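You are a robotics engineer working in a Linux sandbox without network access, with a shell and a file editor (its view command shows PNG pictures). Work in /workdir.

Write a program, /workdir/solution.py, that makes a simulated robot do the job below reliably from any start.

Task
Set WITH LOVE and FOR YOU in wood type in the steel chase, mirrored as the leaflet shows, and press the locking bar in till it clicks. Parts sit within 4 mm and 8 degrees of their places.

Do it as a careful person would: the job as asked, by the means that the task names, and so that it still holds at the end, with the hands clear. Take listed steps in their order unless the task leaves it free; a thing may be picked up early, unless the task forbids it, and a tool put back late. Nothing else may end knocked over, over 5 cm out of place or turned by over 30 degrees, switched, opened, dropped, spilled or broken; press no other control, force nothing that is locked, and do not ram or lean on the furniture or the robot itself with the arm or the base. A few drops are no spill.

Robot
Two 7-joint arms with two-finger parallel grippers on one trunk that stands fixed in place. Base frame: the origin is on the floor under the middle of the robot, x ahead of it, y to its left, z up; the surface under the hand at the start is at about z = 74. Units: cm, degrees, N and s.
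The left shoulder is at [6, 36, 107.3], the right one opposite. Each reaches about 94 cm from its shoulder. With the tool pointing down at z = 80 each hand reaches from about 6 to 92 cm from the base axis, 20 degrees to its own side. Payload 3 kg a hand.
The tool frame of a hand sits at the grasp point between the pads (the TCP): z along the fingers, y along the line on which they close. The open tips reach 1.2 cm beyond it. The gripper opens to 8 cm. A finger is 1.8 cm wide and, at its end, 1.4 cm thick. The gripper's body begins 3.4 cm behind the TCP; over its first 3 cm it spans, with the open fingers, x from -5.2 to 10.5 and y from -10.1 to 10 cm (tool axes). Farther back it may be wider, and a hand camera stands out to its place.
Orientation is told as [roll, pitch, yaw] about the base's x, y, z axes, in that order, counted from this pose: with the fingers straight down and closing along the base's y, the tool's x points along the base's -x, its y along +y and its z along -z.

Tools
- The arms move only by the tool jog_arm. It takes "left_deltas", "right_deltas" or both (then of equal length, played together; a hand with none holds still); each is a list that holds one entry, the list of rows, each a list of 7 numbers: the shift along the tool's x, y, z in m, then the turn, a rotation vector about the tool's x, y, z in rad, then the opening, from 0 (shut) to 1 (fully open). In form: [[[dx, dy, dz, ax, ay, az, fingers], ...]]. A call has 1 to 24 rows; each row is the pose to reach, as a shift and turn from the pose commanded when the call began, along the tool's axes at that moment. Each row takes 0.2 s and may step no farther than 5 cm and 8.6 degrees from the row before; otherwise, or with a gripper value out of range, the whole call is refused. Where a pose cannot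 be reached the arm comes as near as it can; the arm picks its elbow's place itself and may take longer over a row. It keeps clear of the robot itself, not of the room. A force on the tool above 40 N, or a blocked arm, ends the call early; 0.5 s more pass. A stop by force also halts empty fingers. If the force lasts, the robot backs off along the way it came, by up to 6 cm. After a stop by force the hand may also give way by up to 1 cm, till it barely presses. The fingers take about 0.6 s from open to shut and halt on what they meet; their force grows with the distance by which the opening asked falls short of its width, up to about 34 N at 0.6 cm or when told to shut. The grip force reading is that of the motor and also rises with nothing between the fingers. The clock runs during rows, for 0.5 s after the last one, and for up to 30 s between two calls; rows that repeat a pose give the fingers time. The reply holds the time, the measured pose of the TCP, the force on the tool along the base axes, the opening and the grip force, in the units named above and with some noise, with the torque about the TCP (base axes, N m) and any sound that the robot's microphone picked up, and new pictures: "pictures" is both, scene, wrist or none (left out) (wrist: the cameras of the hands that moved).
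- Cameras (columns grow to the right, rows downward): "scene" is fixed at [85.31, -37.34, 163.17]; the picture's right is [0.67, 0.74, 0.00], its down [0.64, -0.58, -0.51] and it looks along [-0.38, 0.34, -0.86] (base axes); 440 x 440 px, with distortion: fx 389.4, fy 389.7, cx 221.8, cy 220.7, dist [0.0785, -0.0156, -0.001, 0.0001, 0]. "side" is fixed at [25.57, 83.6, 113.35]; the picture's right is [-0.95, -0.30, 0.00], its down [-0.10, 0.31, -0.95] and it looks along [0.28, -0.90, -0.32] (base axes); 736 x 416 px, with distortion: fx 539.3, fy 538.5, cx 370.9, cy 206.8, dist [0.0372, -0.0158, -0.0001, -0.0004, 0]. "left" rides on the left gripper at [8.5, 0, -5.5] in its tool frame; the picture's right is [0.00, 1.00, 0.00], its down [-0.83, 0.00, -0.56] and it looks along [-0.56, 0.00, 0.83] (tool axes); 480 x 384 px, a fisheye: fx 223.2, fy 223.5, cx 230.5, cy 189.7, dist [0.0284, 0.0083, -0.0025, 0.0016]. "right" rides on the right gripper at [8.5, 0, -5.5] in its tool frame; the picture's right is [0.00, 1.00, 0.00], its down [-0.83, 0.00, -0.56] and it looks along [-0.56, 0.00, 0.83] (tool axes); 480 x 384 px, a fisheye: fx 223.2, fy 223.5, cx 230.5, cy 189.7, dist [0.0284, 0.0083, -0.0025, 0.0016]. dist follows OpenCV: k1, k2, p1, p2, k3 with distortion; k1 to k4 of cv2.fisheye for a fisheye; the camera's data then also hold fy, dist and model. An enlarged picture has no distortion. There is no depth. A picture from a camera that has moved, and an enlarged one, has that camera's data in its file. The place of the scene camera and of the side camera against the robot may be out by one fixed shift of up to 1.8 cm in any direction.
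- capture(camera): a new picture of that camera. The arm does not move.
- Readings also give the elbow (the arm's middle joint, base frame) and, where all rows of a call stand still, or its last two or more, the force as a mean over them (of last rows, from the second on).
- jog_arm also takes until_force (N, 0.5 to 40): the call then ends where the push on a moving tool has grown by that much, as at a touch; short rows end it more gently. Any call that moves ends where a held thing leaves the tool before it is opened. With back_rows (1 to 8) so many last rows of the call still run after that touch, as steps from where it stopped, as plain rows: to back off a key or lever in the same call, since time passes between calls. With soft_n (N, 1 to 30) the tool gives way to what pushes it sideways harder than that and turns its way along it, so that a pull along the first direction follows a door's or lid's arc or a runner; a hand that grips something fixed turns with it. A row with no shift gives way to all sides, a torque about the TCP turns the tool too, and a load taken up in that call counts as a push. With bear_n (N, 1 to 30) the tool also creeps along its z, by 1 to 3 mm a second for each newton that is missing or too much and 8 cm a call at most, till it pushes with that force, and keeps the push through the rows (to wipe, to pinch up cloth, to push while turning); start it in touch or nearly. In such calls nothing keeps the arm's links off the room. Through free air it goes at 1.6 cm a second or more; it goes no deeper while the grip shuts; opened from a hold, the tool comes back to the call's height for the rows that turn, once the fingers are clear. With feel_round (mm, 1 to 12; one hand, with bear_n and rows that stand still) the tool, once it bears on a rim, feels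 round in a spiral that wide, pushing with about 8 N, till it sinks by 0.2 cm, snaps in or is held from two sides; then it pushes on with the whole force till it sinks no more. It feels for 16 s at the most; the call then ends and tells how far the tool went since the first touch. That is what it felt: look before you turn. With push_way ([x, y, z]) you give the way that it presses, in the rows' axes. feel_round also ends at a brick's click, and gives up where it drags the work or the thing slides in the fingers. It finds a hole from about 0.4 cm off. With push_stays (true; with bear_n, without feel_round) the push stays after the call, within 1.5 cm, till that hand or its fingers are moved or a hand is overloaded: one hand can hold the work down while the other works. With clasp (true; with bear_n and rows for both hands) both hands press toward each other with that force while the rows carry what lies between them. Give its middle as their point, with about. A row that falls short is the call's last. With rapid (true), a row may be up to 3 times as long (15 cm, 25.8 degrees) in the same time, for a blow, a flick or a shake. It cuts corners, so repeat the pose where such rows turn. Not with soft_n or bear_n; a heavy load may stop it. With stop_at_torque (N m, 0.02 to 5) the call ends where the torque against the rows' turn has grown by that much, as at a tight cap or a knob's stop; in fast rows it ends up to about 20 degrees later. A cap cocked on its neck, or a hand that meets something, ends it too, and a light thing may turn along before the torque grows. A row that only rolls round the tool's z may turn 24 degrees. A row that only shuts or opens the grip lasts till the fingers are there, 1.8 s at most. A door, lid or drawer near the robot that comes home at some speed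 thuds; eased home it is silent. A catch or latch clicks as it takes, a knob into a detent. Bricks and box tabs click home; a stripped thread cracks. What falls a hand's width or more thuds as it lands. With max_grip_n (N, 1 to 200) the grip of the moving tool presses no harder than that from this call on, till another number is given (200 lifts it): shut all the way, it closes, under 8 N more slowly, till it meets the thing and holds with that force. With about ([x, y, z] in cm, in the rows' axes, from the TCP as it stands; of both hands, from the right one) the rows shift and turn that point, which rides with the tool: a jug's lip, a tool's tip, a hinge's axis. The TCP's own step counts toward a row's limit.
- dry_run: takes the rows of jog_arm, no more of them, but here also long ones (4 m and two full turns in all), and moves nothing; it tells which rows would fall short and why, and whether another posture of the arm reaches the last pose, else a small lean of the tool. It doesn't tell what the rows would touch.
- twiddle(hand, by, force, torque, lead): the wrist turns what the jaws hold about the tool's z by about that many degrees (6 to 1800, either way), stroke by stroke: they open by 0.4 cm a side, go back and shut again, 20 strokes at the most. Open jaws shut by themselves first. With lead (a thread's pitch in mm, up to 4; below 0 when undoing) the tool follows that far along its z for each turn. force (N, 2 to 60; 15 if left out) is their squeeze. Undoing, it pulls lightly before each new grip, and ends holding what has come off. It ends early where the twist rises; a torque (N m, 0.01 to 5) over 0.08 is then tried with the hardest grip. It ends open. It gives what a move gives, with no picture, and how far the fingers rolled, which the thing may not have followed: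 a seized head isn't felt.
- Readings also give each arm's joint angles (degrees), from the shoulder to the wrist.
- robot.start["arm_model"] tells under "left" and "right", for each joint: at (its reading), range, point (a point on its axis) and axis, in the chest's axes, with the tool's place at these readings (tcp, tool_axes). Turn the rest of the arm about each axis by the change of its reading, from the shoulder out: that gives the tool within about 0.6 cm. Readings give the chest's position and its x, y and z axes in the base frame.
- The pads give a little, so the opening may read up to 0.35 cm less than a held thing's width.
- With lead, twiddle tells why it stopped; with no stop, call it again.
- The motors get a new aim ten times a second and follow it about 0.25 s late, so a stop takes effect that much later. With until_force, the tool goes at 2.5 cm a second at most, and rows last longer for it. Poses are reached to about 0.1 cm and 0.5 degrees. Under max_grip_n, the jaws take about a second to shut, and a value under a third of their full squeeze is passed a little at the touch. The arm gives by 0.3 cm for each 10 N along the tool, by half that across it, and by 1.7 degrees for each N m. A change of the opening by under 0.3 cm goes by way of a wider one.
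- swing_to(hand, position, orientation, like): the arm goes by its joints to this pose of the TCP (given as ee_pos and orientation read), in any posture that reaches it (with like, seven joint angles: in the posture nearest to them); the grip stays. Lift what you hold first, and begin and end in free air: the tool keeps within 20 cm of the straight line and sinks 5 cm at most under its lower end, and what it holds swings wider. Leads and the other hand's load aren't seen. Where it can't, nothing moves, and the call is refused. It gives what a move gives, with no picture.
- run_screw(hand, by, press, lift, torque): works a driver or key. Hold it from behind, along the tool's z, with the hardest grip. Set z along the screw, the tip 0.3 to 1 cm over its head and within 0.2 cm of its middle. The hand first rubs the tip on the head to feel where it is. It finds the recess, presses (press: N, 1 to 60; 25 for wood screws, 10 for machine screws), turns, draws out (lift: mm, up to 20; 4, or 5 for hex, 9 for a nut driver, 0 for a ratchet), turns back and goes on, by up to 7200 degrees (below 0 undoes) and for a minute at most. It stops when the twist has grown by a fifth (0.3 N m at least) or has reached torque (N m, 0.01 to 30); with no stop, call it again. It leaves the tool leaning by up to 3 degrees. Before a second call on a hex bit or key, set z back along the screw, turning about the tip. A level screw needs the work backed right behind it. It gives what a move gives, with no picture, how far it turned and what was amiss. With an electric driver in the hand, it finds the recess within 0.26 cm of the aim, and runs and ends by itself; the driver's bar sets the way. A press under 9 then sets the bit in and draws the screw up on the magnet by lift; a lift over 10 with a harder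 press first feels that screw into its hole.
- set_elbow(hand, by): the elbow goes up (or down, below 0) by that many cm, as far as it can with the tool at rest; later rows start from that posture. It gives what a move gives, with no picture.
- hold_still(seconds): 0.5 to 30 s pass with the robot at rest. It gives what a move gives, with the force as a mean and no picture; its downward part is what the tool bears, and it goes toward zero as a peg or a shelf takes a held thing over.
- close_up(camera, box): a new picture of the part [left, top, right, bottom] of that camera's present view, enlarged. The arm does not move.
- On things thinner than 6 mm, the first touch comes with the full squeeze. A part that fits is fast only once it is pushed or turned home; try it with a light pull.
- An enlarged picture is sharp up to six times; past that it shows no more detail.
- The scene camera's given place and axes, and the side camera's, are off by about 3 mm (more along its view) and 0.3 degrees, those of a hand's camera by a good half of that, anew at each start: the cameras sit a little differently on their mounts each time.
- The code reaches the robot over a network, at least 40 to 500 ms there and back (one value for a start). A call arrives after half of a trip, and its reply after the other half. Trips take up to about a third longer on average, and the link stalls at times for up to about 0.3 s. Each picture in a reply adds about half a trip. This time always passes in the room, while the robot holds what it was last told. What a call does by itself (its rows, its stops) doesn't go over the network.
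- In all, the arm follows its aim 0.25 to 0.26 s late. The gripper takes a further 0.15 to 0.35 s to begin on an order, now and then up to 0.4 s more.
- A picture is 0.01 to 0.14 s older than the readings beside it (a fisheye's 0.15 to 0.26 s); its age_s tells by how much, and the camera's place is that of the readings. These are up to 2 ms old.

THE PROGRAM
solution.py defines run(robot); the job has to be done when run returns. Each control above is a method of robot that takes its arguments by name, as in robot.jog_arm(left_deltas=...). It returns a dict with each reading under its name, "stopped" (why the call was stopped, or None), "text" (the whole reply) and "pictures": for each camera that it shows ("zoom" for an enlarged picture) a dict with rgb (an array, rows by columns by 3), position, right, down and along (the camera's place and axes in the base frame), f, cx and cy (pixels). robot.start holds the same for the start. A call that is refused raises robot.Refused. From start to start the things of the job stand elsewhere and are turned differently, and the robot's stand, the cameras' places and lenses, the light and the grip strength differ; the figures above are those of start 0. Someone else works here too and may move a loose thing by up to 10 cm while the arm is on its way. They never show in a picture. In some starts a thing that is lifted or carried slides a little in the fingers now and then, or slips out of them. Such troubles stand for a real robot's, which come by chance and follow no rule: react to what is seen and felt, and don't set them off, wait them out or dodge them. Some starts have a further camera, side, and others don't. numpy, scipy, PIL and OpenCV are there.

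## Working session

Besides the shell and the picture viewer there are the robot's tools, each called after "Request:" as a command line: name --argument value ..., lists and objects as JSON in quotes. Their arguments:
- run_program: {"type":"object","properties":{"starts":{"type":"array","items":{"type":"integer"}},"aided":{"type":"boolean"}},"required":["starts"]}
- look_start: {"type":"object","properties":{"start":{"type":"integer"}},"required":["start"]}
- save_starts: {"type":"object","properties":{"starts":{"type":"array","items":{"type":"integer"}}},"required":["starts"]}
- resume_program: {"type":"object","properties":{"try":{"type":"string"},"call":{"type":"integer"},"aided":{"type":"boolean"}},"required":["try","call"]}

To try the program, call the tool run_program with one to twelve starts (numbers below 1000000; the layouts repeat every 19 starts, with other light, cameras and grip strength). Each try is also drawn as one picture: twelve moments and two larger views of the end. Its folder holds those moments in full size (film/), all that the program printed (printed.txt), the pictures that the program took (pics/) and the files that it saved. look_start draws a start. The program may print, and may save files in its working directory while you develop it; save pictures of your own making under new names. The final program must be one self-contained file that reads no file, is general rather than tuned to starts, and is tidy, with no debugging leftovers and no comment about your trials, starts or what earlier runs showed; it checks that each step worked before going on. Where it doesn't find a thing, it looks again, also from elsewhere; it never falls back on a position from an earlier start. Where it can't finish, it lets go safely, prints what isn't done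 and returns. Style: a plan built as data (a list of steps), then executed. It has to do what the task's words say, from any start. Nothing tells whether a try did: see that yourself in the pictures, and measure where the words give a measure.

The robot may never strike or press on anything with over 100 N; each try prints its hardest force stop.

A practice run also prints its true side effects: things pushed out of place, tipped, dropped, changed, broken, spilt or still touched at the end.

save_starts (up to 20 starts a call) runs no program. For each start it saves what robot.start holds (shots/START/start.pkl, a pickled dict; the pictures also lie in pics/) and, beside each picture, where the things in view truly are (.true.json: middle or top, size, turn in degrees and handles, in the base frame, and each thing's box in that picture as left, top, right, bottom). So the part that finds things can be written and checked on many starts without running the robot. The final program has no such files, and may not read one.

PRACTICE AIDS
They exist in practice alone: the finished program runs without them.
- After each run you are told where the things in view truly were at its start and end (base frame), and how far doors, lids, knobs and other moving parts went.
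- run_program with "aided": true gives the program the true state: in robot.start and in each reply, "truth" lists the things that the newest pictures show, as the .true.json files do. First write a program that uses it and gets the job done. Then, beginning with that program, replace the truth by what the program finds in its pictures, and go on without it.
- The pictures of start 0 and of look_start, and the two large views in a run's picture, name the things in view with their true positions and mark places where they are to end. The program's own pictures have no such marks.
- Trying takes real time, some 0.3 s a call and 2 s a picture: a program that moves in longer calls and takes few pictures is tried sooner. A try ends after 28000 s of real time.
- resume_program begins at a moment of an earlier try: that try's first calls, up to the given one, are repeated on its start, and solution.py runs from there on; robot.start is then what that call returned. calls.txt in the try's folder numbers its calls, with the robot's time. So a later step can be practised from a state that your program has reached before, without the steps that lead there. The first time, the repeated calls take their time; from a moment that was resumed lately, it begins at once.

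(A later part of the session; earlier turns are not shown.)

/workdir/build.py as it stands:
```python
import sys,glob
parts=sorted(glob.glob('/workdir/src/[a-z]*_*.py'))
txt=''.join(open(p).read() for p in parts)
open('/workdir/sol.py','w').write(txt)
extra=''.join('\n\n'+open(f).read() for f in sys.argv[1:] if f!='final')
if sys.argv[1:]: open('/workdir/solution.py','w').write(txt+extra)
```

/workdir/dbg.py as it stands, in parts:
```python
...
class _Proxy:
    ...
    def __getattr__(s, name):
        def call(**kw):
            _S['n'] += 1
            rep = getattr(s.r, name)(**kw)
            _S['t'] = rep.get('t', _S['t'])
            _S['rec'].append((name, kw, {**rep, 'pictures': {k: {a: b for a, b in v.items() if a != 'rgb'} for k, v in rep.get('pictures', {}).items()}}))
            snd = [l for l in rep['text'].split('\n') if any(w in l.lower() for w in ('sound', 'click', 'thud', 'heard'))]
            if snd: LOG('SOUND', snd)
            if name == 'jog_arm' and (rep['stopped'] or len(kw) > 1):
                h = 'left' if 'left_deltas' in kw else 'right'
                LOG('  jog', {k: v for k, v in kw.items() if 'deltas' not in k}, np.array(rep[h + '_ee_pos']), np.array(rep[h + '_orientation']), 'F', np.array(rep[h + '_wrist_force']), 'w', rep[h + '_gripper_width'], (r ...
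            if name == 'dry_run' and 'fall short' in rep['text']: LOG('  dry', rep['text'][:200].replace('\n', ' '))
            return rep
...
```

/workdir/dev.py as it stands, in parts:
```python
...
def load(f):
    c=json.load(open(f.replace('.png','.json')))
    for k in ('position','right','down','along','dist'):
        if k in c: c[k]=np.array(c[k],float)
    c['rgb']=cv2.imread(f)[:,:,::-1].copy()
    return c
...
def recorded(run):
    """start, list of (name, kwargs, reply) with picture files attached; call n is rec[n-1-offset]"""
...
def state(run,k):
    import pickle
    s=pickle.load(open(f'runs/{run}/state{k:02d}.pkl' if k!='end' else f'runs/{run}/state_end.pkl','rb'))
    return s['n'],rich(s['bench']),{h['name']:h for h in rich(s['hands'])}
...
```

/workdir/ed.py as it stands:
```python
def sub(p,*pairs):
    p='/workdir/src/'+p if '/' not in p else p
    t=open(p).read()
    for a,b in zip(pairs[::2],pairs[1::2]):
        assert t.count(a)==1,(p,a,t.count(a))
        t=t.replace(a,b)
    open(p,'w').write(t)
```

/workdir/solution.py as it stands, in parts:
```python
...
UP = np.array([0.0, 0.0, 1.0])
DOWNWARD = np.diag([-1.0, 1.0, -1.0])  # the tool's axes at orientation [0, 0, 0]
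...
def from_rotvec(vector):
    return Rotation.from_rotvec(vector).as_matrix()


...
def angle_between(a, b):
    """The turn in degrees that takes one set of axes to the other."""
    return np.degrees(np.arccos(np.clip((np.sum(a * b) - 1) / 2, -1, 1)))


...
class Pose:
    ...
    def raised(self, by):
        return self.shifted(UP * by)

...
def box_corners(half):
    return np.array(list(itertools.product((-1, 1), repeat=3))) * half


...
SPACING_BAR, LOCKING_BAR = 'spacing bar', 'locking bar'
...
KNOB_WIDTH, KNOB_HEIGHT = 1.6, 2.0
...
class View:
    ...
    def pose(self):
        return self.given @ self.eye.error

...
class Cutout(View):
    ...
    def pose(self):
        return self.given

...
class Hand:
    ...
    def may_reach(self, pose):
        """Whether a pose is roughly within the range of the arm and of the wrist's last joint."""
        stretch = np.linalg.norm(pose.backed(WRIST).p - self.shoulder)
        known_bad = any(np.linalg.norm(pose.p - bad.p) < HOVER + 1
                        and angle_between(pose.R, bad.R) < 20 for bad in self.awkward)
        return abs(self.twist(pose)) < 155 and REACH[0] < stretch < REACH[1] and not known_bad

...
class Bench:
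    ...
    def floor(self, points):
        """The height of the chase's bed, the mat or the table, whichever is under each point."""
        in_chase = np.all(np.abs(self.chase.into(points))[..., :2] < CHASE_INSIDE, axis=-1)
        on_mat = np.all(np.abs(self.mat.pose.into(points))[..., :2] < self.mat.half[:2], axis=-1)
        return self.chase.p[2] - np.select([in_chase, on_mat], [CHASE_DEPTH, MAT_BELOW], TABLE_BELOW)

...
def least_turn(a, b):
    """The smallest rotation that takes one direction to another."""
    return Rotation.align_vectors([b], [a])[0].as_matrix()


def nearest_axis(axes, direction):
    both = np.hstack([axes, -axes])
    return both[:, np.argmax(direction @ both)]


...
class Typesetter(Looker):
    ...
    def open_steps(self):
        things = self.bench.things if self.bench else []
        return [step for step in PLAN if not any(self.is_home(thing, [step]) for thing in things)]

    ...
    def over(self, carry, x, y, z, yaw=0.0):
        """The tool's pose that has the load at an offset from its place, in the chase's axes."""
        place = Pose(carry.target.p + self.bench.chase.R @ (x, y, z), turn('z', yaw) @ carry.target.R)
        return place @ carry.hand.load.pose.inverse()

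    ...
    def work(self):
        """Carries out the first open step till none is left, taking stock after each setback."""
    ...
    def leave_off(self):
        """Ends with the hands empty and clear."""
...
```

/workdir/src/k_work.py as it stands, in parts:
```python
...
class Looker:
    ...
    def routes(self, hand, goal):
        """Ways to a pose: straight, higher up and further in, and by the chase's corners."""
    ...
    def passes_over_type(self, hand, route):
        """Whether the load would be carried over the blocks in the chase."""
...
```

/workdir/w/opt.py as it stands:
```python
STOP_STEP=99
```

Request:
run_program --starts '[0,3,6,9]'

```text
start 0: the program ran to its end; ended at 13 s after 9 calls; force stops 0; side effects: none; picture: runs/013_start0/film.png
truly, at the start (base frame, cm): spacing bar middle [52.9, 0.5, 75.5], turned -89.0 degrees; letter w block middle [58.0, 15.4, 76.1], turned -18.0 degrees; letter i block middle [75.6, 1.1, 74.6], turned 73.0 degrees; letter t block middle [63.9, -36.3, 75.2], turned 170.0 degrees; letter h block middle [43.9, 12.5, 75.6], turned 82.0 degrees; space block middle [64.5, -32.9, 74.7], turned -151.0 degrees; letter l block middle [45.6, -15.3, 76.1], turned 113.0 degrees; letter o block middle [51.9, 36.2, 75.2], turned -180.0 degrees; letter v block middle [53.3, -32.3, 75.2], turned 10.0 degrees; letter e block middle [41.8, -2.9, 75.2], turned -118.0 degrees; heart block middle [69.9, -21.0, 76.1], turned -51.0 degrees; letter f block middle [41.5, -10.6, 75.2], turned 56.0 degrees; letter o block middle [61.5, 26.7, 76.1], turned 82.0 degrees; letter r block middle [43.2, 24.6, 75.2], turned -40.0 degrees; space block middle [75.7, -1.7, 75.0], turned 177.0 degrees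; letter y block middle [41.7, 7.0, 75.2], turned -62.0 degrees
truly, at the end (base frame, cm): spacing bar middle [52.9, 0.5, 75.5], turned -89.0 degrees; letter w block middle [58.0, 15.4, 76.1], turned -18.0 degrees; letter i block middle [75.6, 1.1, 74.6], turned 73.0 degrees; letter t block middle [63.9, -36.3, 75.2], turned 170.0 degrees; letter h block middle [43.9, 12.5, 75.6], turned 82.0 degrees; space block middle [64.5, -32.9, 74.7], turned -151.0 degrees; letter l block middle [45.6, -15.3, 76.1], turned 113.0 degrees; letter o block middle [51.9, 36.2, 75.2], turned -180.0 degrees; letter v block middle [53.3, -32.3, 75.2], turned 10.0 degrees; letter e block middle [41.8, -2.9, 75.2], turned -118.0 degrees; heart block middle [69.9, -21.0, 76.1], turned -51.0 degrees; letter f block middle [41.5, -10.6, 75.2], turned 56.0 degrees; letter o block middle [61.5, 26.7, 76.1], turned 82.0 degrees; letter r block middle [43.2, 24.6, 75.2], turned -40.0 degrees; space block middle [75.7, -1.7, 75.0], turned 177.0 degrees; letter y block middle [41.7, 7.0, 75.2], turned -62.0 degrees
solution.py", line 1406, in make_ready
    self.park(each)
    ~~~~~~~~~^^^^^^
  File "solution.py", line 1392, in park
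    self.travel(hand, hand.park)
    ~~~~~~~~~~~^^^^^^^^^^^^^^^^^
  File "solution.py", line 1382, in travel
    for route in sorted(self.routes(hand, goal), key=lambda way: self.passes_over_type(hand, way)):
                 ~~~~~~^^^^^^^^^^^^^^^^^^^^^^^^^^^^^^^^^^^^^^^^^^^^^^^^^^^^^^^^^^^^^^^^^^^^^^^^^^^
  File "solution.py", line 1365, in routes
    corners += [Pose(point, nearest.R)] * hand.may_reach(Pose(point, nearest.R))
               ~~~~~~~~~~~~~~~~~~~~~~~~~^~~~~~~~~~~~~~~~~~~~~~~~~~~~~~~~~~~~~~~~
TypeError: can't multiply sequence by non-int of type 'numpy.bool'

start 3: the program ran to its end; ended at 107 s after 107 calls; force stops 0; side effects: none; picture: runs/013_start3/film.png
truly, at the start (base frame, cm): spacing bar middle [37.9, 0.5, 75.5], turned -89.0 degrees; letter w block middle [30.5, -3.9, 76.1], turned -64.0 degrees; letter i block middle [32.8, -22.4, 76.1], turned -38.0 degrees; letter t block middle [62.7, -29.3, 75.2], turned 139.0 degrees; letter h block middle [41.8, 20.3, 76.1], turned -12.0 degrees; space block middle [59.8, 0.8, 75.0], turned -166.0 degrees; letter l block middle [52.2, -35.9, 75.2], turned 117.0 degrees; letter o block middle [27.9, 13.6, 75.2], turned 6.0 degrees; letter v block middle [31.0, -18.0, 76.1], turned -161.0 degrees; letter e block middle [57.8, 8.7, 76.1], turned 88.0 degrees; heart block middle [26.8, -23.2, 75.2], turned -77.0 degrees; letter f block middle [54.6, -22.2, 76.1], turned -50.0 degrees; letter o block middle [47.6, 22.6, 76.1], turned 22.0 degrees; letter r block middle [34.8, 26.9, 76.1], turned 49.0 degrees; space block middle [39.9, -16.4, 75.9], turned -165.0 degrees; letter y block middle [62.3, 28.1, 75.2], turned 145.0 degrees
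truly, at the end (base frame, cm): spacing bar middle [37.9, 0.5, 75.5], turned -89.0 degrees; letter w block middle [30.5, -3.9, 76.1], turned -64.0 degrees; letter i block middle [32.8, -22.4, 76.1], turned -38.0 degrees; letter t block middle [62.7, -29.3, 75.2], turned 139.0 degrees; letter h block middle [41.8, 20.3, 76.1], turned -12.0 degrees; space block middle [59.8, 0.8, 75.0], turned -166.0 degrees; letter l block middle [52.2, -35.9, 75.2], turned 117.0 degrees; letter o block middle [27.9, 13.6, 75.2], turned 6.0 degrees; letter v block middle [31.0, -18.0, 76.1], turned -161.0 degrees; letter e block middle [57.8, 8.7, 76.1], turned 88.0 degrees; heart block middle [26.8, -23.2, 75.2], turned -77.0 degrees; letter f block middle [54.6, -22.2, 76.1], turned -50.0 degrees; letter o block middle [47.6, 22.6, 76.1], turned 22.0 degrees; letter r block middle [34.8, 26.9, 76.1], turned 49.0 degrees; space block middle [39.9, -16.4, 75.9], turned -165.0 degrees; letter y block middle [62.3, 28.1, 75.2], turned 145.0 degrees
 1541, in study
    if self.stand_at(hand, poses):
       ~~~~~~~~~~~~~^^^^^^^^^^^^^
  File "solution.py", line 1423, in stand_at
    self.travel(hand, pose)
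    ~~~~~~~~~~~^^^^^^^^^^^^
  File "solution.py", line 1382, in travel
    for route in sorted(self.routes(hand, goal), key=lambda way: self.passes_over_type(hand, way)):
                 ~~~~~~^^^^^^^^^^^^^^^^^^^^^^^^^^^^^^^^^^^^^^^^^^^^^^^^^^^^^^^^^^^^^^^^^^^^^^^^^^^
  File "solution.py", line 1365, in routes
    corners += [Pose(point, nearest.R)] * hand.may_reach(Pose(point, nearest.R))
               ~~~~~~~~~~~~~~~~~~~~~~~~~^~~~~~~~~~~~~~~~~~~~~~~~~~~~~~~~~~~~~~~~
TypeError: can't multiply sequence by non-int of type 'numpy.bool'

start 6: the program ran to its end; ended at 103 s after 106 calls; force stops 0; side effects: none; picture: runs/013_start6/film.png
truly, at the start (base frame, cm): spacing bar middle [38.6, -0.3, 75.5], turned 97.0 degrees; letter w block middle [59.7, 14.7, 75.7], turned -152.0 degrees; letter i block middle [28.3, -3.2, 75.2], turned 98.0 degrees; letter t block middle [55.4, -32.1, 75.6], turned -26.0 degrees; letter h block middle [38.9, 18.7, 76.1], turned 20.0 degrees; space block middle [37.9, -28.2, 75.9], turned 114.0 degrees; letter l block middle [28.4, -14.3, 75.2], turned 80.0 degrees; letter o block middle [33.1, 26.8, 76.1], turned -7.0 degrees; letter v block middle [28.4, -20.1, 75.2], turned 43.0 degrees; letter e block middle [57.8, 32.8, 75.6], turned 141.0 degrees; heart block middle [33.1, 15.1, 76.1], turned -60.0 degrees; letter f block middle [39.0, -21.4, 76.1], turned 165.0 degrees; letter o block middle [34.7, 34.3, 75.3], turned -177.0 degrees; letter r block middle [47.0, 38.2, 75.2], turned -76.0 degrees; space block middle [49.5, -35.5, 75.0], turned -4.0 degrees; letter y block middle [27.8, 21.2, 75.2], turned -2.0 degrees
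truly, at the end (base frame, cm): spacing bar middle [38.6, -0.3, 75.5], turned 97.0 degrees; letter w block middle [59.7, 14.7, 75.7], turned -152.0 degrees; letter i block middle [28.3, -3.2, 75.2], turned 98.0 degrees; letter t block middle [55.4, -32.1, 75.6], turned -26.0 degrees; letter h block middle [38.9, 18.7, 76.1], turned 20.0 degrees; space block middle [37.9, -28.2, 75.9], turned 114.0 degrees; letter l block middle [28.4, -14.3, 75.2], turned 80.0 degrees; letter o block middle [33.1, 26.8, 76.1], turned -7.0 degrees; letter v block middle [28.4, -20.1, 75.2], turned 43.0 degrees; letter e block middle [57.8, 32.8, 75.6], turned 141.0 degrees; heart block middle [33.1, 15.1, 76.1], turned -60.0 degrees; letter f block middle [39.0, -21.4, 76.1], turned 165.0 degrees; letter o block middle [34.7, 34.3, 75.3], turned -177.0 degrees; letter r block middle [47.0, 38.2, 75.2], turned -76.0 degrees; space block middle [49.5, -35.5, 75.0], turned -4.0 degrees; letter y block middle [27.8, 21.2, 75.2], turned -2.0 degrees
 1541, in study
    if self.stand_at(hand, poses):
       ~~~~~~~~~~~~~^^^^^^^^^^^^^
  File "solution.py", line 1423, in stand_at
    self.travel(hand, pose)
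    ~~~~~~~~~~~^^^^^^^^^^^^
  File "solution.py", line 1382, in travel
    for route in sorted(self.routes(hand, goal), key=lambda way: self.passes_over_type(hand, way)):
                 ~~~~~~^^^^^^^^^^^^^^^^^^^^^^^^^^^^^^^^^^^^^^^^^^^^^^^^^^^^^^^^^^^^^^^^^^^^^^^^^^^
  File "solution.py", line 1365, in routes
    corners += [Pose(point, nearest.R)] * hand.may_reach(Pose(point, nearest.R))
               ~~~~~~~~~~~~~~~~~~~~~~~~~^~~~~~~~~~~~~~~~~~~~~~~~~~~~~~~~~~~~~~~~
TypeError: can't multiply sequence by non-int of type 'numpy.bool'

start 9: the program ran to its end; ended at 136 s after 105 calls; force stops 0; side effects: none; picture: runs/013_start9/film.png
truly, at the start (base frame, cm): spacing bar middle [42.9, 0.5, 75.5], turned -89.0 degrees; letter w block middle [64.9, -15.0, 75.6], turned 18.0 degrees; letter i block middle [31.7, 11.9, 75.2], turned 79.0 degrees; letter t block middle [32.2, -21.8, 75.3], turned 93.0 degrees; letter h block middle [43.2, 26.1, 76.1], turned -137.0 degrees; space block middle [53.7, -26.5, 75.9], turned 121.0 degrees; letter l block middle [33.1, -27.4, 74.9], turned -110.0 degrees; letter o block middle [49.4, 33.7, 75.1], turned -122.0 degrees; letter v block middle [59.6, -36.1, 75.2], turned 17.0 degrees; letter e block middle [62.3, -3.7, 76.1], turned 174.0 degrees; heart block middle [66.6, -28.6, 75.2], turned 26.0 degrees; letter f block middle [44.5, -16.5, 76.1], turned 167.0 degrees; letter o block middle [65.4, 24.1, 75.2], turned -23.0 degrees; letter r block middle [36.4, 20.2, 76.1], turned -170.0 degrees; space block middle [45.4, -21.1, 75.9], turned -81.0 degrees; letter y block middle [55.0, 16.0, 76.1], turned 118.0 degrees
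truly, at the end (base frame, cm): spacing bar middle [42.9, 0.5, 75.5], turned -89.0 degrees; letter w block middle [64.9, -15.0, 75.6], turned 18.0 degrees; letter i block middle [31.7, 11.9, 75.2], turned 79.0 degrees; letter t block middle [32.2, -21.8, 75.3], turned 93.0 degrees; letter h block middle [43.2, 26.1, 76.1], turned -137.0 degrees; space block middle [53.7, -26.5, 75.9], turned 121.0 degrees; letter l block middle [33.1, -27.4, 74.9], turned -110.0 degrees; letter o block middle [49.4, 33.7, 75.1], turned -122.0 degrees; letter v block middle [59.6, -36.1, 75.2], turned 17.0 degrees; letter e block middle [62.3, -3.7, 76.1], turned 174.0 degrees; heart block middle [66.6, -28.6, 75.2], turned 26.0 degrees; letter f block middle [44.5, -16.5, 76.1], turned 167.0 degrees; letter o block middle [65.4, 24.1, 75.2], turned -23.0 degrees; letter r block middle [36.4, 20.2, 76.1], turned -170.0 degrees; space block middle [45.4, -21.1, 75.9], turned -81.0 degrees; letter y block middle [55.0, 16.0, 76.1], turned 118.0 degrees
 1541, in study
    if self.stand_at(hand, poses):
       ~~~~~~~~~~~~~^^^^^^^^^^^^^
  File "solution.py", line 1423, in stand_at
    self.travel(hand, pose)
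    ~~~~~~~~~~~^^^^^^^^^^^^
  File "solution.py", line 1382, in travel
    for route in sorted(self.routes(hand, goal), key=lambda way: self.passes_over_type(hand, way)):
                 ~~~~~~^^^^^^^^^^^^^^^^^^^^^^^^^^^^^^^^^^^^^^^^^^^^^^^^^^^^^^^^^^^^^^^^^^^^^^^^^^^
  File "solution.py", line 1365, in routes
    corners += [Pose(point, nearest.R)] * hand.may_reach(Pose(point, nearest.R))
               ~~~~~~~~~~~~~~~~~~~~~~~~~^~~~~~~~~~~~~~~~~~~~~~~~~~~~~~~~~~~~~~~~
TypeError: can't multiply sequence by non-int of type 'numpy.bool'
```

```bash
cd /workdir; cat > e.py <<'E'
from ed import sub
sub('k_work.py',
'''            corners += [Pose(point, nearest.R)] * hand.may_reach(Pose(point, nearest.R))
        yield from sorted(([*way, goal] for count in (1, 2)
                           for way in itertools.permutations(corners, count)),
''','''            corners.append(Pose(point, nearest.R))
        yield from sorted(([*way, goal] for count in (1, 2)
                           for way in itertools.permutations(filter(hand.may_reach, corners), count)),
''',
'''        for route in sorted(self.routes(hand, goal), key=lambda way: self.passes_over_type(hand, way)):
''','''        clear_of_type = (route for route in self.routes(hand, goal)
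                         if not self.passes_over_type(hand, route))
        for route in itertools.chain(clear_of_type, self.routes(hand, goal)):
''')
E
python3 e.py; cat > mock.py <<'E'
"""control-flow test with a kinematic fake robot; perception is stubbed"""
import sys,time,pickle,copy
import dev, solution as sol
sys.modules['sol']=sol
from solution import *
from solution import _Proxy,_S,_d
class Fake:
    class Refused(Exception): pass
    def __init__(s,st): s.start=st; s.rep={k:v for k,v in st.items() if k!='pictures'}; s.t=0; s.T=None; s.rng=np.random.default_rng(1); s.p_drop=0
    def out(s,stopped=None,**k): return {**s.rep,'t':s.t,'stopped':stopped,'text':'','pictures':{},**k}
    def dry_run(s,**k): return {'text':'every row is in reach'}
    def swing_to(s,hand,position,orientation,like): s.rep[hand+'_ee_pos']=position; s.rep[hand+'_orientation']=orientation; return s.out()
    def jog_arm(s,until_force=None,bear_n=None,**k):
        (key,rows),=k.items(); h=key[:-7]; hand=getattr(s.T,h); rows=np.array(rows[0]); assert len(rows)<=24
        prev=np.zeros(6)
        for r in rows:
            assert np.linalg.norm(r[:3]-prev[:3])<=0.05 and angle_between(from_rotvec(r[3:6]),from_rotvec(prev[3:6]))<=8.6,(r,prev); prev=r
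        p=hand.aim@Pose(rows[-1,:3]*100,from_rotvec(rows[-1,3:6])); stop=None; s.t+=0.2*len(rows)+0.7
        if until_force and hand.load:
            t=replace(hand.load,pose=p@hand.load.pose); low=t.pose.out(box_corners(t.half))[:,2].min(); f=float(s.T.bench.floor(t.pose.p))
            if low<f: p=p.raised(f-low); stop='touch'
        w=rows[-1,6]*8
        if hand.load: w=max(w,hand.width) if s.rng.random()>s.p_drop else 0; 
        elif w==0: w=s.want
        if hand.load and w==0: s.lost=hand.origin,hand.load
        s.rep.update({h+'_ee_pos':p.p,h+'_orientation':Rotation.from_matrix(p.R@DOWNWARD.T).as_euler('xyz',degrees=True),h+'_gripper_width':w,h+'_wrist_force':[0,0,0]})
        return s.out(stop,**({'heard':'snap'} if bear_n and bear_n>20 else {}))
def go(run,p_drop=0):
    st=dev.recorded(run)[0]; F=Fake(st); F.p_drop=p_drop; F.lost=None
    T=Typesetter(_Proxy(F)); F.T=T; T.bench=b=dev.state(run,0)[1]
    T.measure_chase=lambda:None
    def survey():
        if F.lost: b.things.append(replace(F.lost[1],pose=F.lost[0])); F.lost=None
    T.survey=survey
    def study(t):
        R=least_turn(nearest_axis(t.pose.R,UP),UP)@t.pose.R; t.pose=Pose(np.r_[t.pose.p[:2],b.floor(t.pose.p)+np.abs(R[2])@t.half],R); t.rivals=(); return [t]
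    T.study=study; T.confirm=lambda h,t:True; T.look_in_hand=lambda h:None; T.close_views=lambda h,t:[]; T.measure=lambda t,v:True
    sol.shows_chase=lambda *a:True; Hand.capture=lambda s:None
    pick=T.pick
    def p(c): F.want=KNOB_WIDTH if c.thing.sort==LOCKING_BAR else 2*np.abs(c.load.R[1])@c.thing.half; return pick(c)
    T.pick=p; over=[0,0]; mv=Hand.move; tr=T.travel
    def travel(h,g):
        def move(*r): over[0]+=bool(T.passes_over_type(h,list(r))); over[1]+=len(r)>1; return mv(h,*r)
        h.move=move
        try: tr(h,g)
        finally: del h.move
    T.travel=travel
    t=time.time(); T.work(); T.leave_off(); print(run,[s.sort for s in T.open_steps()],'sim',round(F.t),'cpu',round(time.time()-t),'over type, detours',over)
import os; os.makedirs('w/mock',exist_ok=True)
_o=open
sol.open=lambda f,m='r':_o('w/mock/'+f,m)
for a in sys.argv[1:]:
    r,_,p=a.partition(':'); go(r,float(p or 0))
E
python3 build.py dbg.py w/opt.py; OMP_NUM_THREADS=1 python3 mock.py 012_start6 012_start9:0.03 2>&1 | tail -20
```

```text
012_start6 [] sim 806 cpu 3 over type, detours [0, 6]
Trouble: the W slipped out of the fingers.
Trouble: the space slipped out of the fingers.
Trouble: the L slipped out of the fingers.
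Trouble: the O slipped out of the fingers.
Trouble: the O slipped out of the fingers.
Trouble: the O slipped out of the fingers.
Trouble: the U slipped out of the fingers.
012_start9 [] sim 1054 cpu 4 over type, detours [0, 7]
```

Request:
run_program --starts '[0,3,6,9]'

```text
start 0: the program ran to its end; ended at 2121 s after 1546 calls; force stops 0; side effects: none; picture: runs/014_start0/film.png
truly, at the start (base frame, cm): spacing bar middle [52.9, 0.5, 75.5], turned -89.0 degrees; letter w block middle [58.0, 15.4, 76.1], turned -18.0 degrees; letter i block middle [75.6, 1.1, 74.6], turned 73.0 degrees; letter t block middle [63.9, -36.3, 75.2], turned 170.0 degrees; letter h block middle [43.9, 12.5, 75.6], turned 82.0 degrees; space block middle [64.5, -32.9, 74.7], turned -151.0 degrees; letter l block middle [45.6, -15.3, 76.1], turned 113.0 degrees; letter o block middle [51.9, 36.2, 75.2], turned -180.0 degrees; letter v block middle [53.3, -32.3, 75.2], turned 10.0 degrees; letter e block middle [41.8, -2.9, 75.2], turned -118.0 degrees; heart block middle [69.9, -21.0, 76.1], turned -51.0 degrees; letter f block middle [41.5, -10.6, 75.2], turned 56.0 degrees; letter o block middle [61.5, 26.7, 76.1], turned 82.0 degrees; letter r block middle [43.2, 24.6, 75.2], turned -40.0 degrees; space block middle [75.7, -1.7, 75.0], turned 177.0 degrees; letter y block middle [41.7, 7.0, 75.2], turned -62.0 degrees
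truly, at the end (base frame, cm): spacing bar middle [62.4, 0.5, 75.8], turned -90.0 degrees; letter w block middle [65.0, -7.1, 76.4], turned -89.0 degrees; letter i block middle [65.0, -4.8, 76.4], turned 90.0 degrees; letter t block middle [65.0, -3.1, 76.4], turned -90.0 degrees; letter h block middle [64.8, -1.0, 76.4], turned -90.0 degrees; space block middle [60.2, 0.5, 76.2], turned 91.0 degrees; letter l block middle [64.9, 2.5, 76.4], turned -90.0 degrees; letter o block middle [60.2, -3.5, 76.4], turned -90.0 degrees; letter v block middle [64.6, 6.7, 76.4], turned -90.0 degrees; letter e block middle [64.6, 8.9, 76.4], turned -90.0 degrees; heart block middle [60.2, -7.7, 76.4], turned -90.0 degrees; letter f block middle [60.3, -5.7, 76.4], turned -90.0 degrees; letter o block middle [65.0, 4.5, 76.4], turned -90.0 degrees; letter r block middle [60.2, -1.3, 76.4], turned -90.0 degrees; space block middle [65.0, 0.8, 76.2], turned -90.0 degrees; letter y block middle [60.2, 2.3, 76.4], turned -89.0 degrees
Trouble: the I is not where it was.
Trouble: the T slipped out of the fingers.
Trouble: the E has slid in the fingers.
Trouble: the space slipped out of the fingers.
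Trouble: the space does not sit in its place.
solution.py:1997: RuntimeWarning: invalid value encountered in arcsin
  if isinstance(o, Pose): return f'{o.p} yaw{heading(o.R[:,1])-90:.1f} lean{np.degrees(np.arcsin(o.R[2,0])):.1f} roll{np.degrees(np.arcsin(o.R[2,1])):.1f}'
Trouble: the fingers met something on the way to the U.
Trouble: the fingers met something on the way to the U.
Trouble: the fingers met something on the way to the U.
Trouble: the fingers met something on the way to the U.
Trouble: the fingers met something on the way to the U.
Trouble: the fingers met something on the way to the U.
Trouble: the fingers met something on the way to the U.
Not in place: U, heart, locking bar.

start 3: the program ran to its end; ended at 1102 s after 905 calls; force stops 0; side effects: none; picture: runs/014_start3/film.png
truly, at the start (base frame, cm): spacing bar middle [37.9, 0.5, 75.5], turned -89.0 degrees; letter w block middle [30.5, -3.9, 76.1], turned -64.0 degrees; letter i block middle [32.8, -22.4, 76.1], turned -38.0 degrees; letter t block middle [62.7, -29.3, 75.2], turned 139.0 degrees; letter h block middle [41.8, 20.3, 76.1], turned -12.0 degrees; space block middle [59.8, 0.8, 75.0], turned -166.0 degrees; letter l block middle [52.2, -35.9, 75.2], turned 117.0 degrees; letter o block middle [27.9, 13.6, 75.2], turned 6.0 degrees; letter v block middle [31.0, -18.0, 76.1], turned -161.0 degrees; letter e block middle [57.8, 8.7, 76.1], turned 88.0 degrees; heart block middle [26.8, -23.2, 75.2], turned -77.0 degrees; letter f block middle [54.6, -22.2, 76.1], turned -50.0 degrees; letter o block middle [47.6, 22.6, 76.1], turned 22.0 degrees; letter r block middle [34.8, 26.9, 76.1], turned 49.0 degrees; space block middle [39.9, -16.4, 75.9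], turned -165.0 degrees; letter y block middle [62.3, 28.1, 75.2], turned 145.0 degrees
truly, at the end (base frame, cm): spacing bar middle [47.2, 0.6, 75.8], turned -90.0 degrees; letter w block middle [49.3, -7.1, 76.4], turned -90.0 degrees; letter i block middle [49.3, -4.8, 76.4], turned 90.0 degrees; letter t block middle [49.3, -3.2, 76.4], turned -90.0 degrees; letter h block middle [49.3, -1.1, 76.4], turned -90.0 degrees; space block middle [45.2, 0.3, 76.2], turned 90.0 degrees; letter l block middle [49.3, 2.4, 76.4], turned -90.0 degrees; letter o block middle [45.1, -3.6, 76.4], turned 90.0 degrees; letter v block middle [49.3, 6.7, 76.4], turned -90.0 degrees; letter e block middle [49.3, 8.8, 76.4], turned -90.0 degrees; heart block middle [45.2, 8.8, 76.4], turned -91.0 degrees; letter f block middle [45.0, -5.6, 76.4], turned -90.0 degrees; letter o block middle [49.3, 4.5, 76.4], turned 90.0 degrees; letter r block middle [45.1, -1.4, 76.4], turned -90.0 degrees; space block middle [49.3, 0.7, 76.2], turned -90.0 degrees; letter y block middle [45.2, 2.1, 76.4], turned -90.0 degrees
Not in place: W, I, T, space, L, O, V.

start 6: the program ran to its end; ended at 2034 s after 1756 calls; force stops 0; side effects: none; picture: runs/014_start6/film.png
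truly, at the start (base frame, cm): spacing bar middle [38.6, -0.3, 75.5], turned 97.0 degrees; letter w block middle [59.7, 14.7, 75.7], turned -152.0 degrees; letter i block middle [28.3, -3.2, 75.2], turned 98.0 degrees; letter t block middle [55.4, -32.1, 75.6], turned -26.0 degrees; letter h block middle [38.9, 18.7, 76.1], turned 20.0 degrees; space block middle [37.9, -28.2, 75.9], turned 114.0 degrees; letter l block middle [28.4, -14.3, 75.2], turned 80.0 degrees; letter o block middle [33.1, 26.8, 76.1], turned -7.0 degrees; letter v block middle [28.4, -20.1, 75.2], turned 43.0 degrees; letter e block middle [57.8, 32.8, 75.6], turned 141.0 degrees; heart block middle [33.1, 15.1, 76.1], turned -60.0 degrees; letter f block middle [39.0, -21.4, 76.1], turned 165.0 degrees; letter o block middle [34.7, 34.3, 75.3], turned -177.0 degrees; letter r block middle [47.0, 38.2, 75.2], turned -76.0 degrees; space block middle [49.5, -35.5, 75.0], turned -4.0 degrees; letter y block middle [27.8, 21.2, 75.2], turned -2.0 degrees
truly, at the end (base frame, cm): spacing bar middle [47.3, 0.6, 75.8], turned 90.0 degrees; letter w block middle [49.3, -7.1, 76.4], turned -90.0 degrees; letter i block middle [49.3, -4.8, 76.4], turned 90.0 degrees; letter t block middle [49.3, -3.1, 76.4], turned -90.0 degrees; letter h block middle [49.3, -1.0, 76.4], turned -90.0 degrees; space block middle [49.3, 0.8, 76.2], turned -90.0 degrees; letter l block middle [49.3, 2.5, 76.4], turned -90.0 degrees; letter o block middle [45.2, -3.6, 76.4], turned 90.0 degrees; letter v block middle [49.3, 6.7, 76.4], turned -90.0 degrees; letter e block middle [49.3, 8.8, 76.4], turned -90.0 degrees; heart block middle [45.2, -7.7, 76.4], turned -90.0 degrees; letter f block middle [45.2,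 -5.7, 76.4], turned -90.0 degrees; letter o block middle [45.2, 4.3, 76.4], turned -90.0 degrees; letter r block middle [45.2, -1.4, 76.4], turned -90.0 degrees; space block middle [45.2, 0.3, 76.2], turned 90.0 degrees; letter y block middle [45.1, 2.1, 76.4], turned -90.0 degrees
Trouble: the left arm does not reach where it was sent.
Trouble: the O has slid in the fingers.
Trouble: the right arm does not reach where it was sent.
Trouble: the V has slid in the fingers.
Trouble: the V slipped out of the fingers.
Trouble: the E slipped out of the fingers.
Trouble: the Y slipped out of the fingers.
Trouble: the O has slid in the fingers.
Trouble: a block has come out of its place.
Trouble: the locking bar is not where it was.
Trouble: the locking bar has slid in the fingers.
Not in place: E.

start 9: the program ran to its end; ended at 2083 s after 1567 calls; force stops 0; side effects: none; picture: runs/014_start9/film.png
truly, at the start (base frame, cm): spacing bar middle [42.9, 0.5, 75.5], turned -89.0 degrees; letter w block middle [64.9, -15.0, 75.6], turned 18.0 degrees; letter i block middle [31.7, 11.9, 75.2], turned 79.0 degrees; letter t block middle [32.2, -21.8, 75.3], turned 93.0 degrees; letter h block middle [43.2, 26.1, 76.1], turned -137.0 degrees; space block middle [53.7, -26.5, 75.9], turned 121.0 degrees; letter l block middle [33.1, -27.4, 74.9], turned -110.0 degrees; letter o block middle [49.4, 33.7, 75.1], turned -122.0 degrees; letter v block middle [59.6, -36.1, 75.2], turned 17.0 degrees; letter e block middle [62.3, -3.7, 76.1], turned 174.0 degrees; heart block middle [66.6, -28.6, 75.2], turned 26.0 degrees; letter f block middle [44.5, -16.5, 76.1], turned 167.0 degrees; letter o block middle [65.4, 24.1, 75.2], turned -23.0 degrees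; letter r block middle [36.4, 20.2, 76.1], turned -170.0 degrees; space block middle [45.4, -21.1, 75.9], turned -81.0 degrees; letter y block middle [55.0, 16.0, 76.1], turned 118.0 degrees
truly, at the end (base frame, cm): spacing bar middle [52.4, 0.5, 75.8], turned -90.0 degrees; letter w block middle [55.1, -7.2, 76.4], turned -90.0 degrees; letter i block middle [54.8, -4.9, 76.4], turned 91.0 degrees; letter t block middle [54.8, -3.3, 76.4], turned -89.0 degrees; letter h block middle [55.1, -1.2, 76.4], turned -89.0 degrees; space block middle [54.7, 0.6, 76.2], turned 91.0 degrees; letter l block middle [55.2, 2.3, 76.4], turned -90.0 degrees; letter o block middle [50.3, 4.1, 76.4], turned 90.0 degrees; letter v block middle [55.7, 6.6, 76.4], turned -88.0 degrees; letter e block middle [55.4, 8.9, 76.4], turned -91.0 degrees; heart block middle [50.3, 8.7, 76.4], turned -90.0 degrees; letter f block middle [50.2, -5.7, 76.4], turned -90.0 degrees; letter o block middle [50.3, -3.7, 76.4], turned -90.0 degrees; letter r block middle [50.3, -1.5, 76.4], turned -90.0 degrees; space block middle [50.2, 0.2, 76.2], turned 90.0 degrees; letter y block middle [50.3, 2.0, 76.4], turned -90.0 degrees
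Trouble: the right arm does not reach where it was sent.
Trouble: the locking bar is not where it was.
Trouble: the locking bar is not where it was.
Trouble: the locking bar is not where it was.
Trouble: the locking bar is not where it was.
Trouble: the locking bar is not where it was.
Trouble: the locking bar is not where it was.
Trouble: the locking bar is not where it was.
Not in place: locking bar.
```

```bash
cd /workdir; ./lg 014_start3 'STEP 19' 32 420
```

```text
823 ==== STEP 19 locking bar [3.4 0. ]
823 > inspect
847 inspect sp 0.00,0.00 0; W 0.62,-0.03 -1; I 0.59,-0.24 0; T -0.08,-0.04 -0; H 0.71,-0.27 -1; sp 0.21,0.03 3; L 0.34,-0.25 1; O 0.59,-0.14 0; V 0.49,-0.20 2; E -0.06,-0.11 -0; he 0.12,-0.05 1; F -0.07,-0.28 0; O -0.10,-0.13 0; R 0.04,-0.22 1; sp 0.12,-0.04 -1; Y 0.07,-0.06 1; O 0.08,-0.21 1; U 0.05,-0.22 1; he 0.00,-0.07 1 mf [0.05, 0.06, 0.05, 0.08, 0.02, 0.09, 0.04, 0.06, 0.11, 0.04, 0.01, 0.06, 0.04, 0.04, 0.09,
848 > pick left locking bar@[37.83 37.93 74.49] tilt3 yaw146.0 take [37.62 37.8 76.64] yaw-124.0 roll2.7 open3.2 leave [52. 0.51 77.96] yaw-0.1
849 > confirm left locking bar@[37.83 37.93 74.49] tilt3 yaw146.0
852 = True locking bar@[37.7 37.85 74.41] tilt2 yaw147.5 in chase [-10.69 37.33 -1.7 ] mf 0.08
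854 jog {'uf': 3.0} [37.6 37.73 76.63] [ 1.9 -0.8 -122.5] F [ 0.2 -0.5 -0.1] w 3.15 
864 in hand: moved [-0.22 -0.01 0.08] [0.04 0.27 0.88] w 1.53 mf 0.21 0.20967741935483875
868 jog {'uf': 3.0} [53.85 0.47 79.14] [ 0.1 -0.5 0.8] F [-0.5 -1. -1.1] w 1.53 
869 jog {'uf': 4} [51.89 0.37 79.22] [-0.1 0. 0.8] F [0.5 0.3 0.5] w 1.53 STOP18
874 jog {'uf': 3.0} [51.9 0.63 77.89] [-0.1 -0.1 0.6] F [ 0.1 -0.9 0.7] w 1.53 
874 wiggle from -0.13 at [ 0.05 0.1 -0.13]
874 wiggle -> None [ 0.05 0.1 -0.13]
875 SOUND ['heard: snap']
875 jog {'bear_n': 15} [52.06 0.53 77.73] [-0.3 -0.2 0.5] F [ 0.2 1.1 13.5] w 1.53 
876 jog {'bear_n': 3} [52.05 0.53 77.73] [-0.3 -0.3 0.5] F [ 3.5 -2.6 2.7] w 1.53 
880 > inspect
904 inspect sp 0.00,0.00 0; W -1.09,0.11 1; I -0.95,0.09 0; T -0.34,0.04 1; H -0.97,0.13 1; sp -0.81,-0.04 -3; L -0.79,0.03 -0; O -0.91,0.04 1; V -0.93,0.10 -2; E -0.37,0.01 -0; he -0.17,0.03 -0; F -0.16,0.03 -1; O -0.15,0.05 0; R -0.15,0.05 -0; sp -0.24,0.04 1; Y -0.21,0.02 -0; O -0.18,0.00 -1; U -0.14,0.04 -0; he -0.13,0.05 0; lo 0.00,0.00 0 mf [0.04, 0.03, 0.03, 0.04, 0.02, 0.04, 0.04, 0.01, 0.04, 0.04, 0.01, 0.02
904 > clear_hands
905 > clear_hands
905 cpu 41.571664492000004
```

View /workdir/runs/014_start3/film.png

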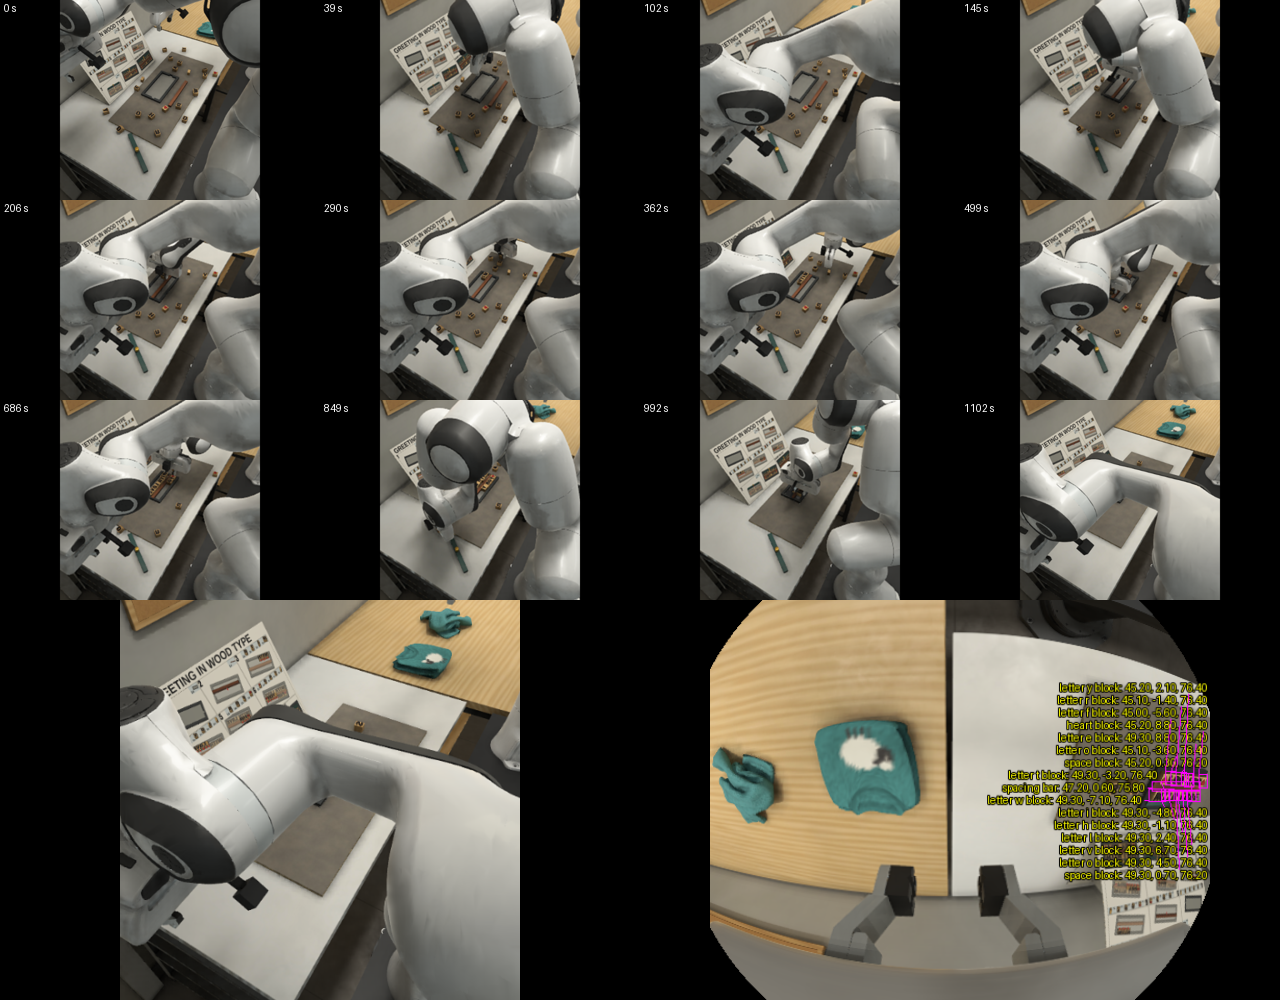

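```bash
cd /workdir; ./lg 014_start6 'STEP 19' 200 330 | grep -v 'mat \[\|chase fit\|clear_h\|> insp\|> survey' | head -60
```

```text
1392 ==== STEP 19 locking bar [3.4 0. ]
1420 inspect sp 0.00,0.00 0; W -0.00,-0.02 -0; I 0.10,0.01 -0; T 0.03,0.01 0; H 0.02,-0.01 -0; sp 0.01,-0.00 0; L 0.02,-0.01 -0; O 0.41,-0.09 -0; V 0.47,0.03 1; E GONE; he 0.03,0.04 -0; F 0.00,0.02 -1; O 0.01,0.03 -0; R 0.00,0.02 -0; sp 0.01,-0.02 -1; Y -0.00,-0.06 -1; O 0.03,-0.16 0; U 0.02,-0.30 -0; he 0.00,-0.02 1 mf [0.03, 0
1420 !! a block has come out of its place
1443 inspect sp 0.00,0.00 0; W -0.03,0.03 -0; I -0.11,0.02 -0; T -0.03,0.03 0; H -0.05,0.01 -0; sp 0.01,-0.00 -0; L -0.02,0.01 0; O 0.07,0.06 -0; V 0.01,-0.02 0; he -0.02,0.00 -0; F -0.01,0.01 -0; O -0.01,0.01 0; R -0.02,0.02 0; sp -0.01,0.05 1; Y -0.01,0.02 -0; O 0.03,-0.00 1; U 0.02,0.01 -0; he 0.02,0.00 -0 mf [0.04, 0.05, 0.0
1469 > study slab@[51.33 9.05 76.6 ] [1.5 1.5 1.4] x[1. 0. 0.]
1483 = [E@[50.7 8.79 76.26] yaw-92.2] mf 0.17
1483 O@[45.28 4.26 76.26] yaw90.7
1483 U@[45.19 6.47 76.26] yaw-89.9
1483 heart@[45.3 8.73 76.26] yaw-89.6
1483 E@[50.7 8.79 76.26] yaw-92.2
1483 ==== STEP 19 locking bar [3.4 0. ]
1511 inspect sp 0.00,0.00 0; W 0.05,0.02 0; I 0.07,0.02 -0; T 0.03,0.00 -0; H -0.00,-0.01 0; sp -0.00,0.00 -0; L 0.00,-0.02 -0; O -0.01,0.03 -0; V -0.01,0.00 -0; he 0.05,0.01 0; F 0.03,-0.01 0; O 0.03,-0.01 1; R 0.01,-0.03 -1; sp 0.02,-0.02 -1; Y 0.01,-0.03 0; O -0.01,0.02 -2; U -0.01,-0.02 -0; he -0.01,-0.01 0; E 0.02,-0.02 -0 
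1513 > pick right locking bar@[32.52 0.6 75.5 ] yaw89.0 take [32.27 0.61 77.65] yaw-181.0 open3.2 leave [51.98 0.56 77.95] yaw0.2
1515 > confirm right locking bar@[32.52 0.6 75.5 ] yaw89.0
1518 ! confirm the locking bar is not where it was
1518 ! pick the locking bar is not where it was
1518 !! the locking bar is not where it was
1544 inspect sp 0.00,0.00 0; W -0.03,-0.02 0; I -0.06,-0.01 0; T -0.04,-0.02 -0; H 0.00,-0.02 -0; sp 0.00,-0.00 0; L -0.01,0.00 0; O -0.04,-0.03 -0; V -0.00,0.02 1; he -0.07,-0.01 1; F -0.03,-0.01 -0; O -0.04,0.00 -0; R -0.01,0.02 0; sp -0.02,-0.02 0; Y -0.02,0.01 -0; O -0.01,-0.02 1; U -0.01,0.01 0; he -0.01,0.01 0; E -0.01,0.0
1569 locking bar@[37.71 -0.2 75.5 ] yaw87.6
1569 ==== STEP 19 locking bar [3.4 0. ]
1595 inspect sp 0.00,0.00 0; W -0.01,-0.02 0; I 0.00,0.01 0; T 0.02,0.11 -0; H -0.02,0.01 0; sp 0.01,0.05 0; L 0.03,0.01 0; O 0.02,0.04 -0; V -0.01,-0.01 -0; he 0.05,-0.01 -0; F 0.01,0.01 0; O 0.01,-0.00 1; R 0.03,-0.01 -0; sp 0.01,-0.00 -0; Y 0.02,0.01 -0; O -0.02,0.02 -0; U -0.01,0.01 0; he -0.01,0.01 0; E -0.01,0.01 0 mf [0.0
1597 > pick right locking bar@[37.71 -0.2 75.5 ] yaw87.6 take [37.45 -0.19 77.65] yaw-182.4 open3.2 leave [51.98 0.56 77.95] yaw0.2
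1599 > confirm right locking bar@[37.71 -0.2 75.5 ] yaw87.6
1602 = True locking bar@[37.7 -0.21 75.5 ] yaw87.7 in chase [-10.63 -0.73 -0.6 ] mf 0.05
1606 jog {'uf': 3.0} [37.41 -0.28 77.58] [ -0.2 0.2 177.5] F [-0.3 0.4 -0.3] w 3.14 
1617 in hand: moved [0. 0. 0.] [0. 0. 0.] w 1.44 mf 0.6 0.603448275862069
1617 !! the locking bar has slid in the fingers
1617 > put_down right [36.42 1.14 75.5 ] yaw-89.9
1620 jog {'uf': 2.5} [36.76 1.15 77.95] [-0.1 0.2 0.1] F [-0.6 0.1 0.9] w 1.44 STOP11
1650 inspect sp 0.00,0.00 0; W 0.00,0.04 -0; I 0.08,-0.01 1; T 0.03,-0.09 0; H 0.05,0.00 -0; sp 0.00,-0.02 -0; L -0.00,0.00 -0; O 0.02,-0.02 0; V 0.01,-0.01 0; he -0.00,-0.00 0; F 0.02,-0.02 -0; O 0.01,-0.00 -0; R 0.01,0.02 0; sp 0.00,0.01 0; Y 0.02,0.00 0; O 0.01,-0.03 -1; U 0.00,-0.02 0; he 0.01,-0.01 0; E 0.01,-0.02 0 mf [0.0
1670 locking bar@[36.5 1.04 75.75] yaw-89.9
1670 ==== STEP 19 locking bar [3.4 0. ]
1696 inspect sp 0.00,0.00 0; W 0.15,0.03 -0; I -0.02,-0.01 -1; T 0.01,-0.00 0; H -0.05,-0.02 -0; sp -0.00,0.05 0; L -0.03,0.03 0; O -0.01,-0.03 0; V -0.03,0.00 -0; he 0.01,0.01 -0; F 0.02,0.00 0; O 0.02,0.01 -0; R -0.04,-0.01 0; sp -0.02,0.00 0; Y -0.03,-0.01 0; O -0.02,0.02 0; U -0.02,0.00 -0; he -0.02,-0.02 -0; E -0.03,-0.01 0
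1697 > pick left locking bar@[36.5 1.04 75.75] yaw-89.9 take [36.76 1.04 77.9 ] yaw0.1 open3.2 leave [51.98 0.56 77.95] yaw0.2
1698 > confirm left locking bar@[36.5 1.04 75.75] yaw-89.9
1701 = True locking bar@[36.56 1.05 75.49] yaw-92.0 in chase [-11.77 0.53 -0.61] mf 0.05
1704 jog {'uf': 3.0} [36.8 1.09 77.64] [ 0. 0. -2.] F [-0.3 0.6 -0.2] w 3.21 
1712 in hand: moved [-0.1 0. 0.05] [-0.01 0.28 -0.06] w 1.46 mf 0.05 0.051724137931034475
1716 jog {'uf': 3.0} [53.88 0.58 79.1 ] [-0.1 -0.3 -0.2] F [ 0.5 0.3 -0.9] w 1.46 
1717 jog {'uf': 4} [51.8 0.6 79.03] [-0.1 -0.4 0. ] F [ 2.6 0. -1.6] w 1.46 
1721 jog {'uf': 3.0} [51.92 0.58 78.22] [-0.1 -0.4 0.3] F [ 3.1 -1.4 -0.2] w 1.46 STOP10
1722 wiggle from 0.23 at [0.05 0.02 0.23]
1723 SOUND ['heard: snap']
1723 jog {'bear_n': 7} [52.04 0.54 77.93] [ 0.1 -0.4 -0.1] F [ 3.9 -1.4 6.7] w 1.46 
1723 wiggle -> None [ 0.18 -0.02 -0.07]
1724 jog {'bear_n': 3} [52.03 0.54 77.93] [ 0.1 -0.3 -0.1] F [ 2.6 -0.5 3.3] w 1.46 
1755 inspect sp 0.00,0.00 0; W -1.10,-0.03 0; I -1.03,0.02 1; T -0.84,0.03 0; H -0.34,0.03 1; sp 0.00,0.00 0; L -0.69,0.03 0; O -0.72,0.08 0; V -0.65,0.03 -0; he -0.13,0.01 0; F -0.18,0.02 -0; O -0.10,0.02 -1; R -0.09,0.04 -0; sp -0.17,0.01 1; Y -0.07,0.02 0; O -0.05,0.00 1; U -0.05,0.03 0; he -0.07,0.05 -0; E GONE; lo 0.00,0.00
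1756 cpu 73.191760913
```

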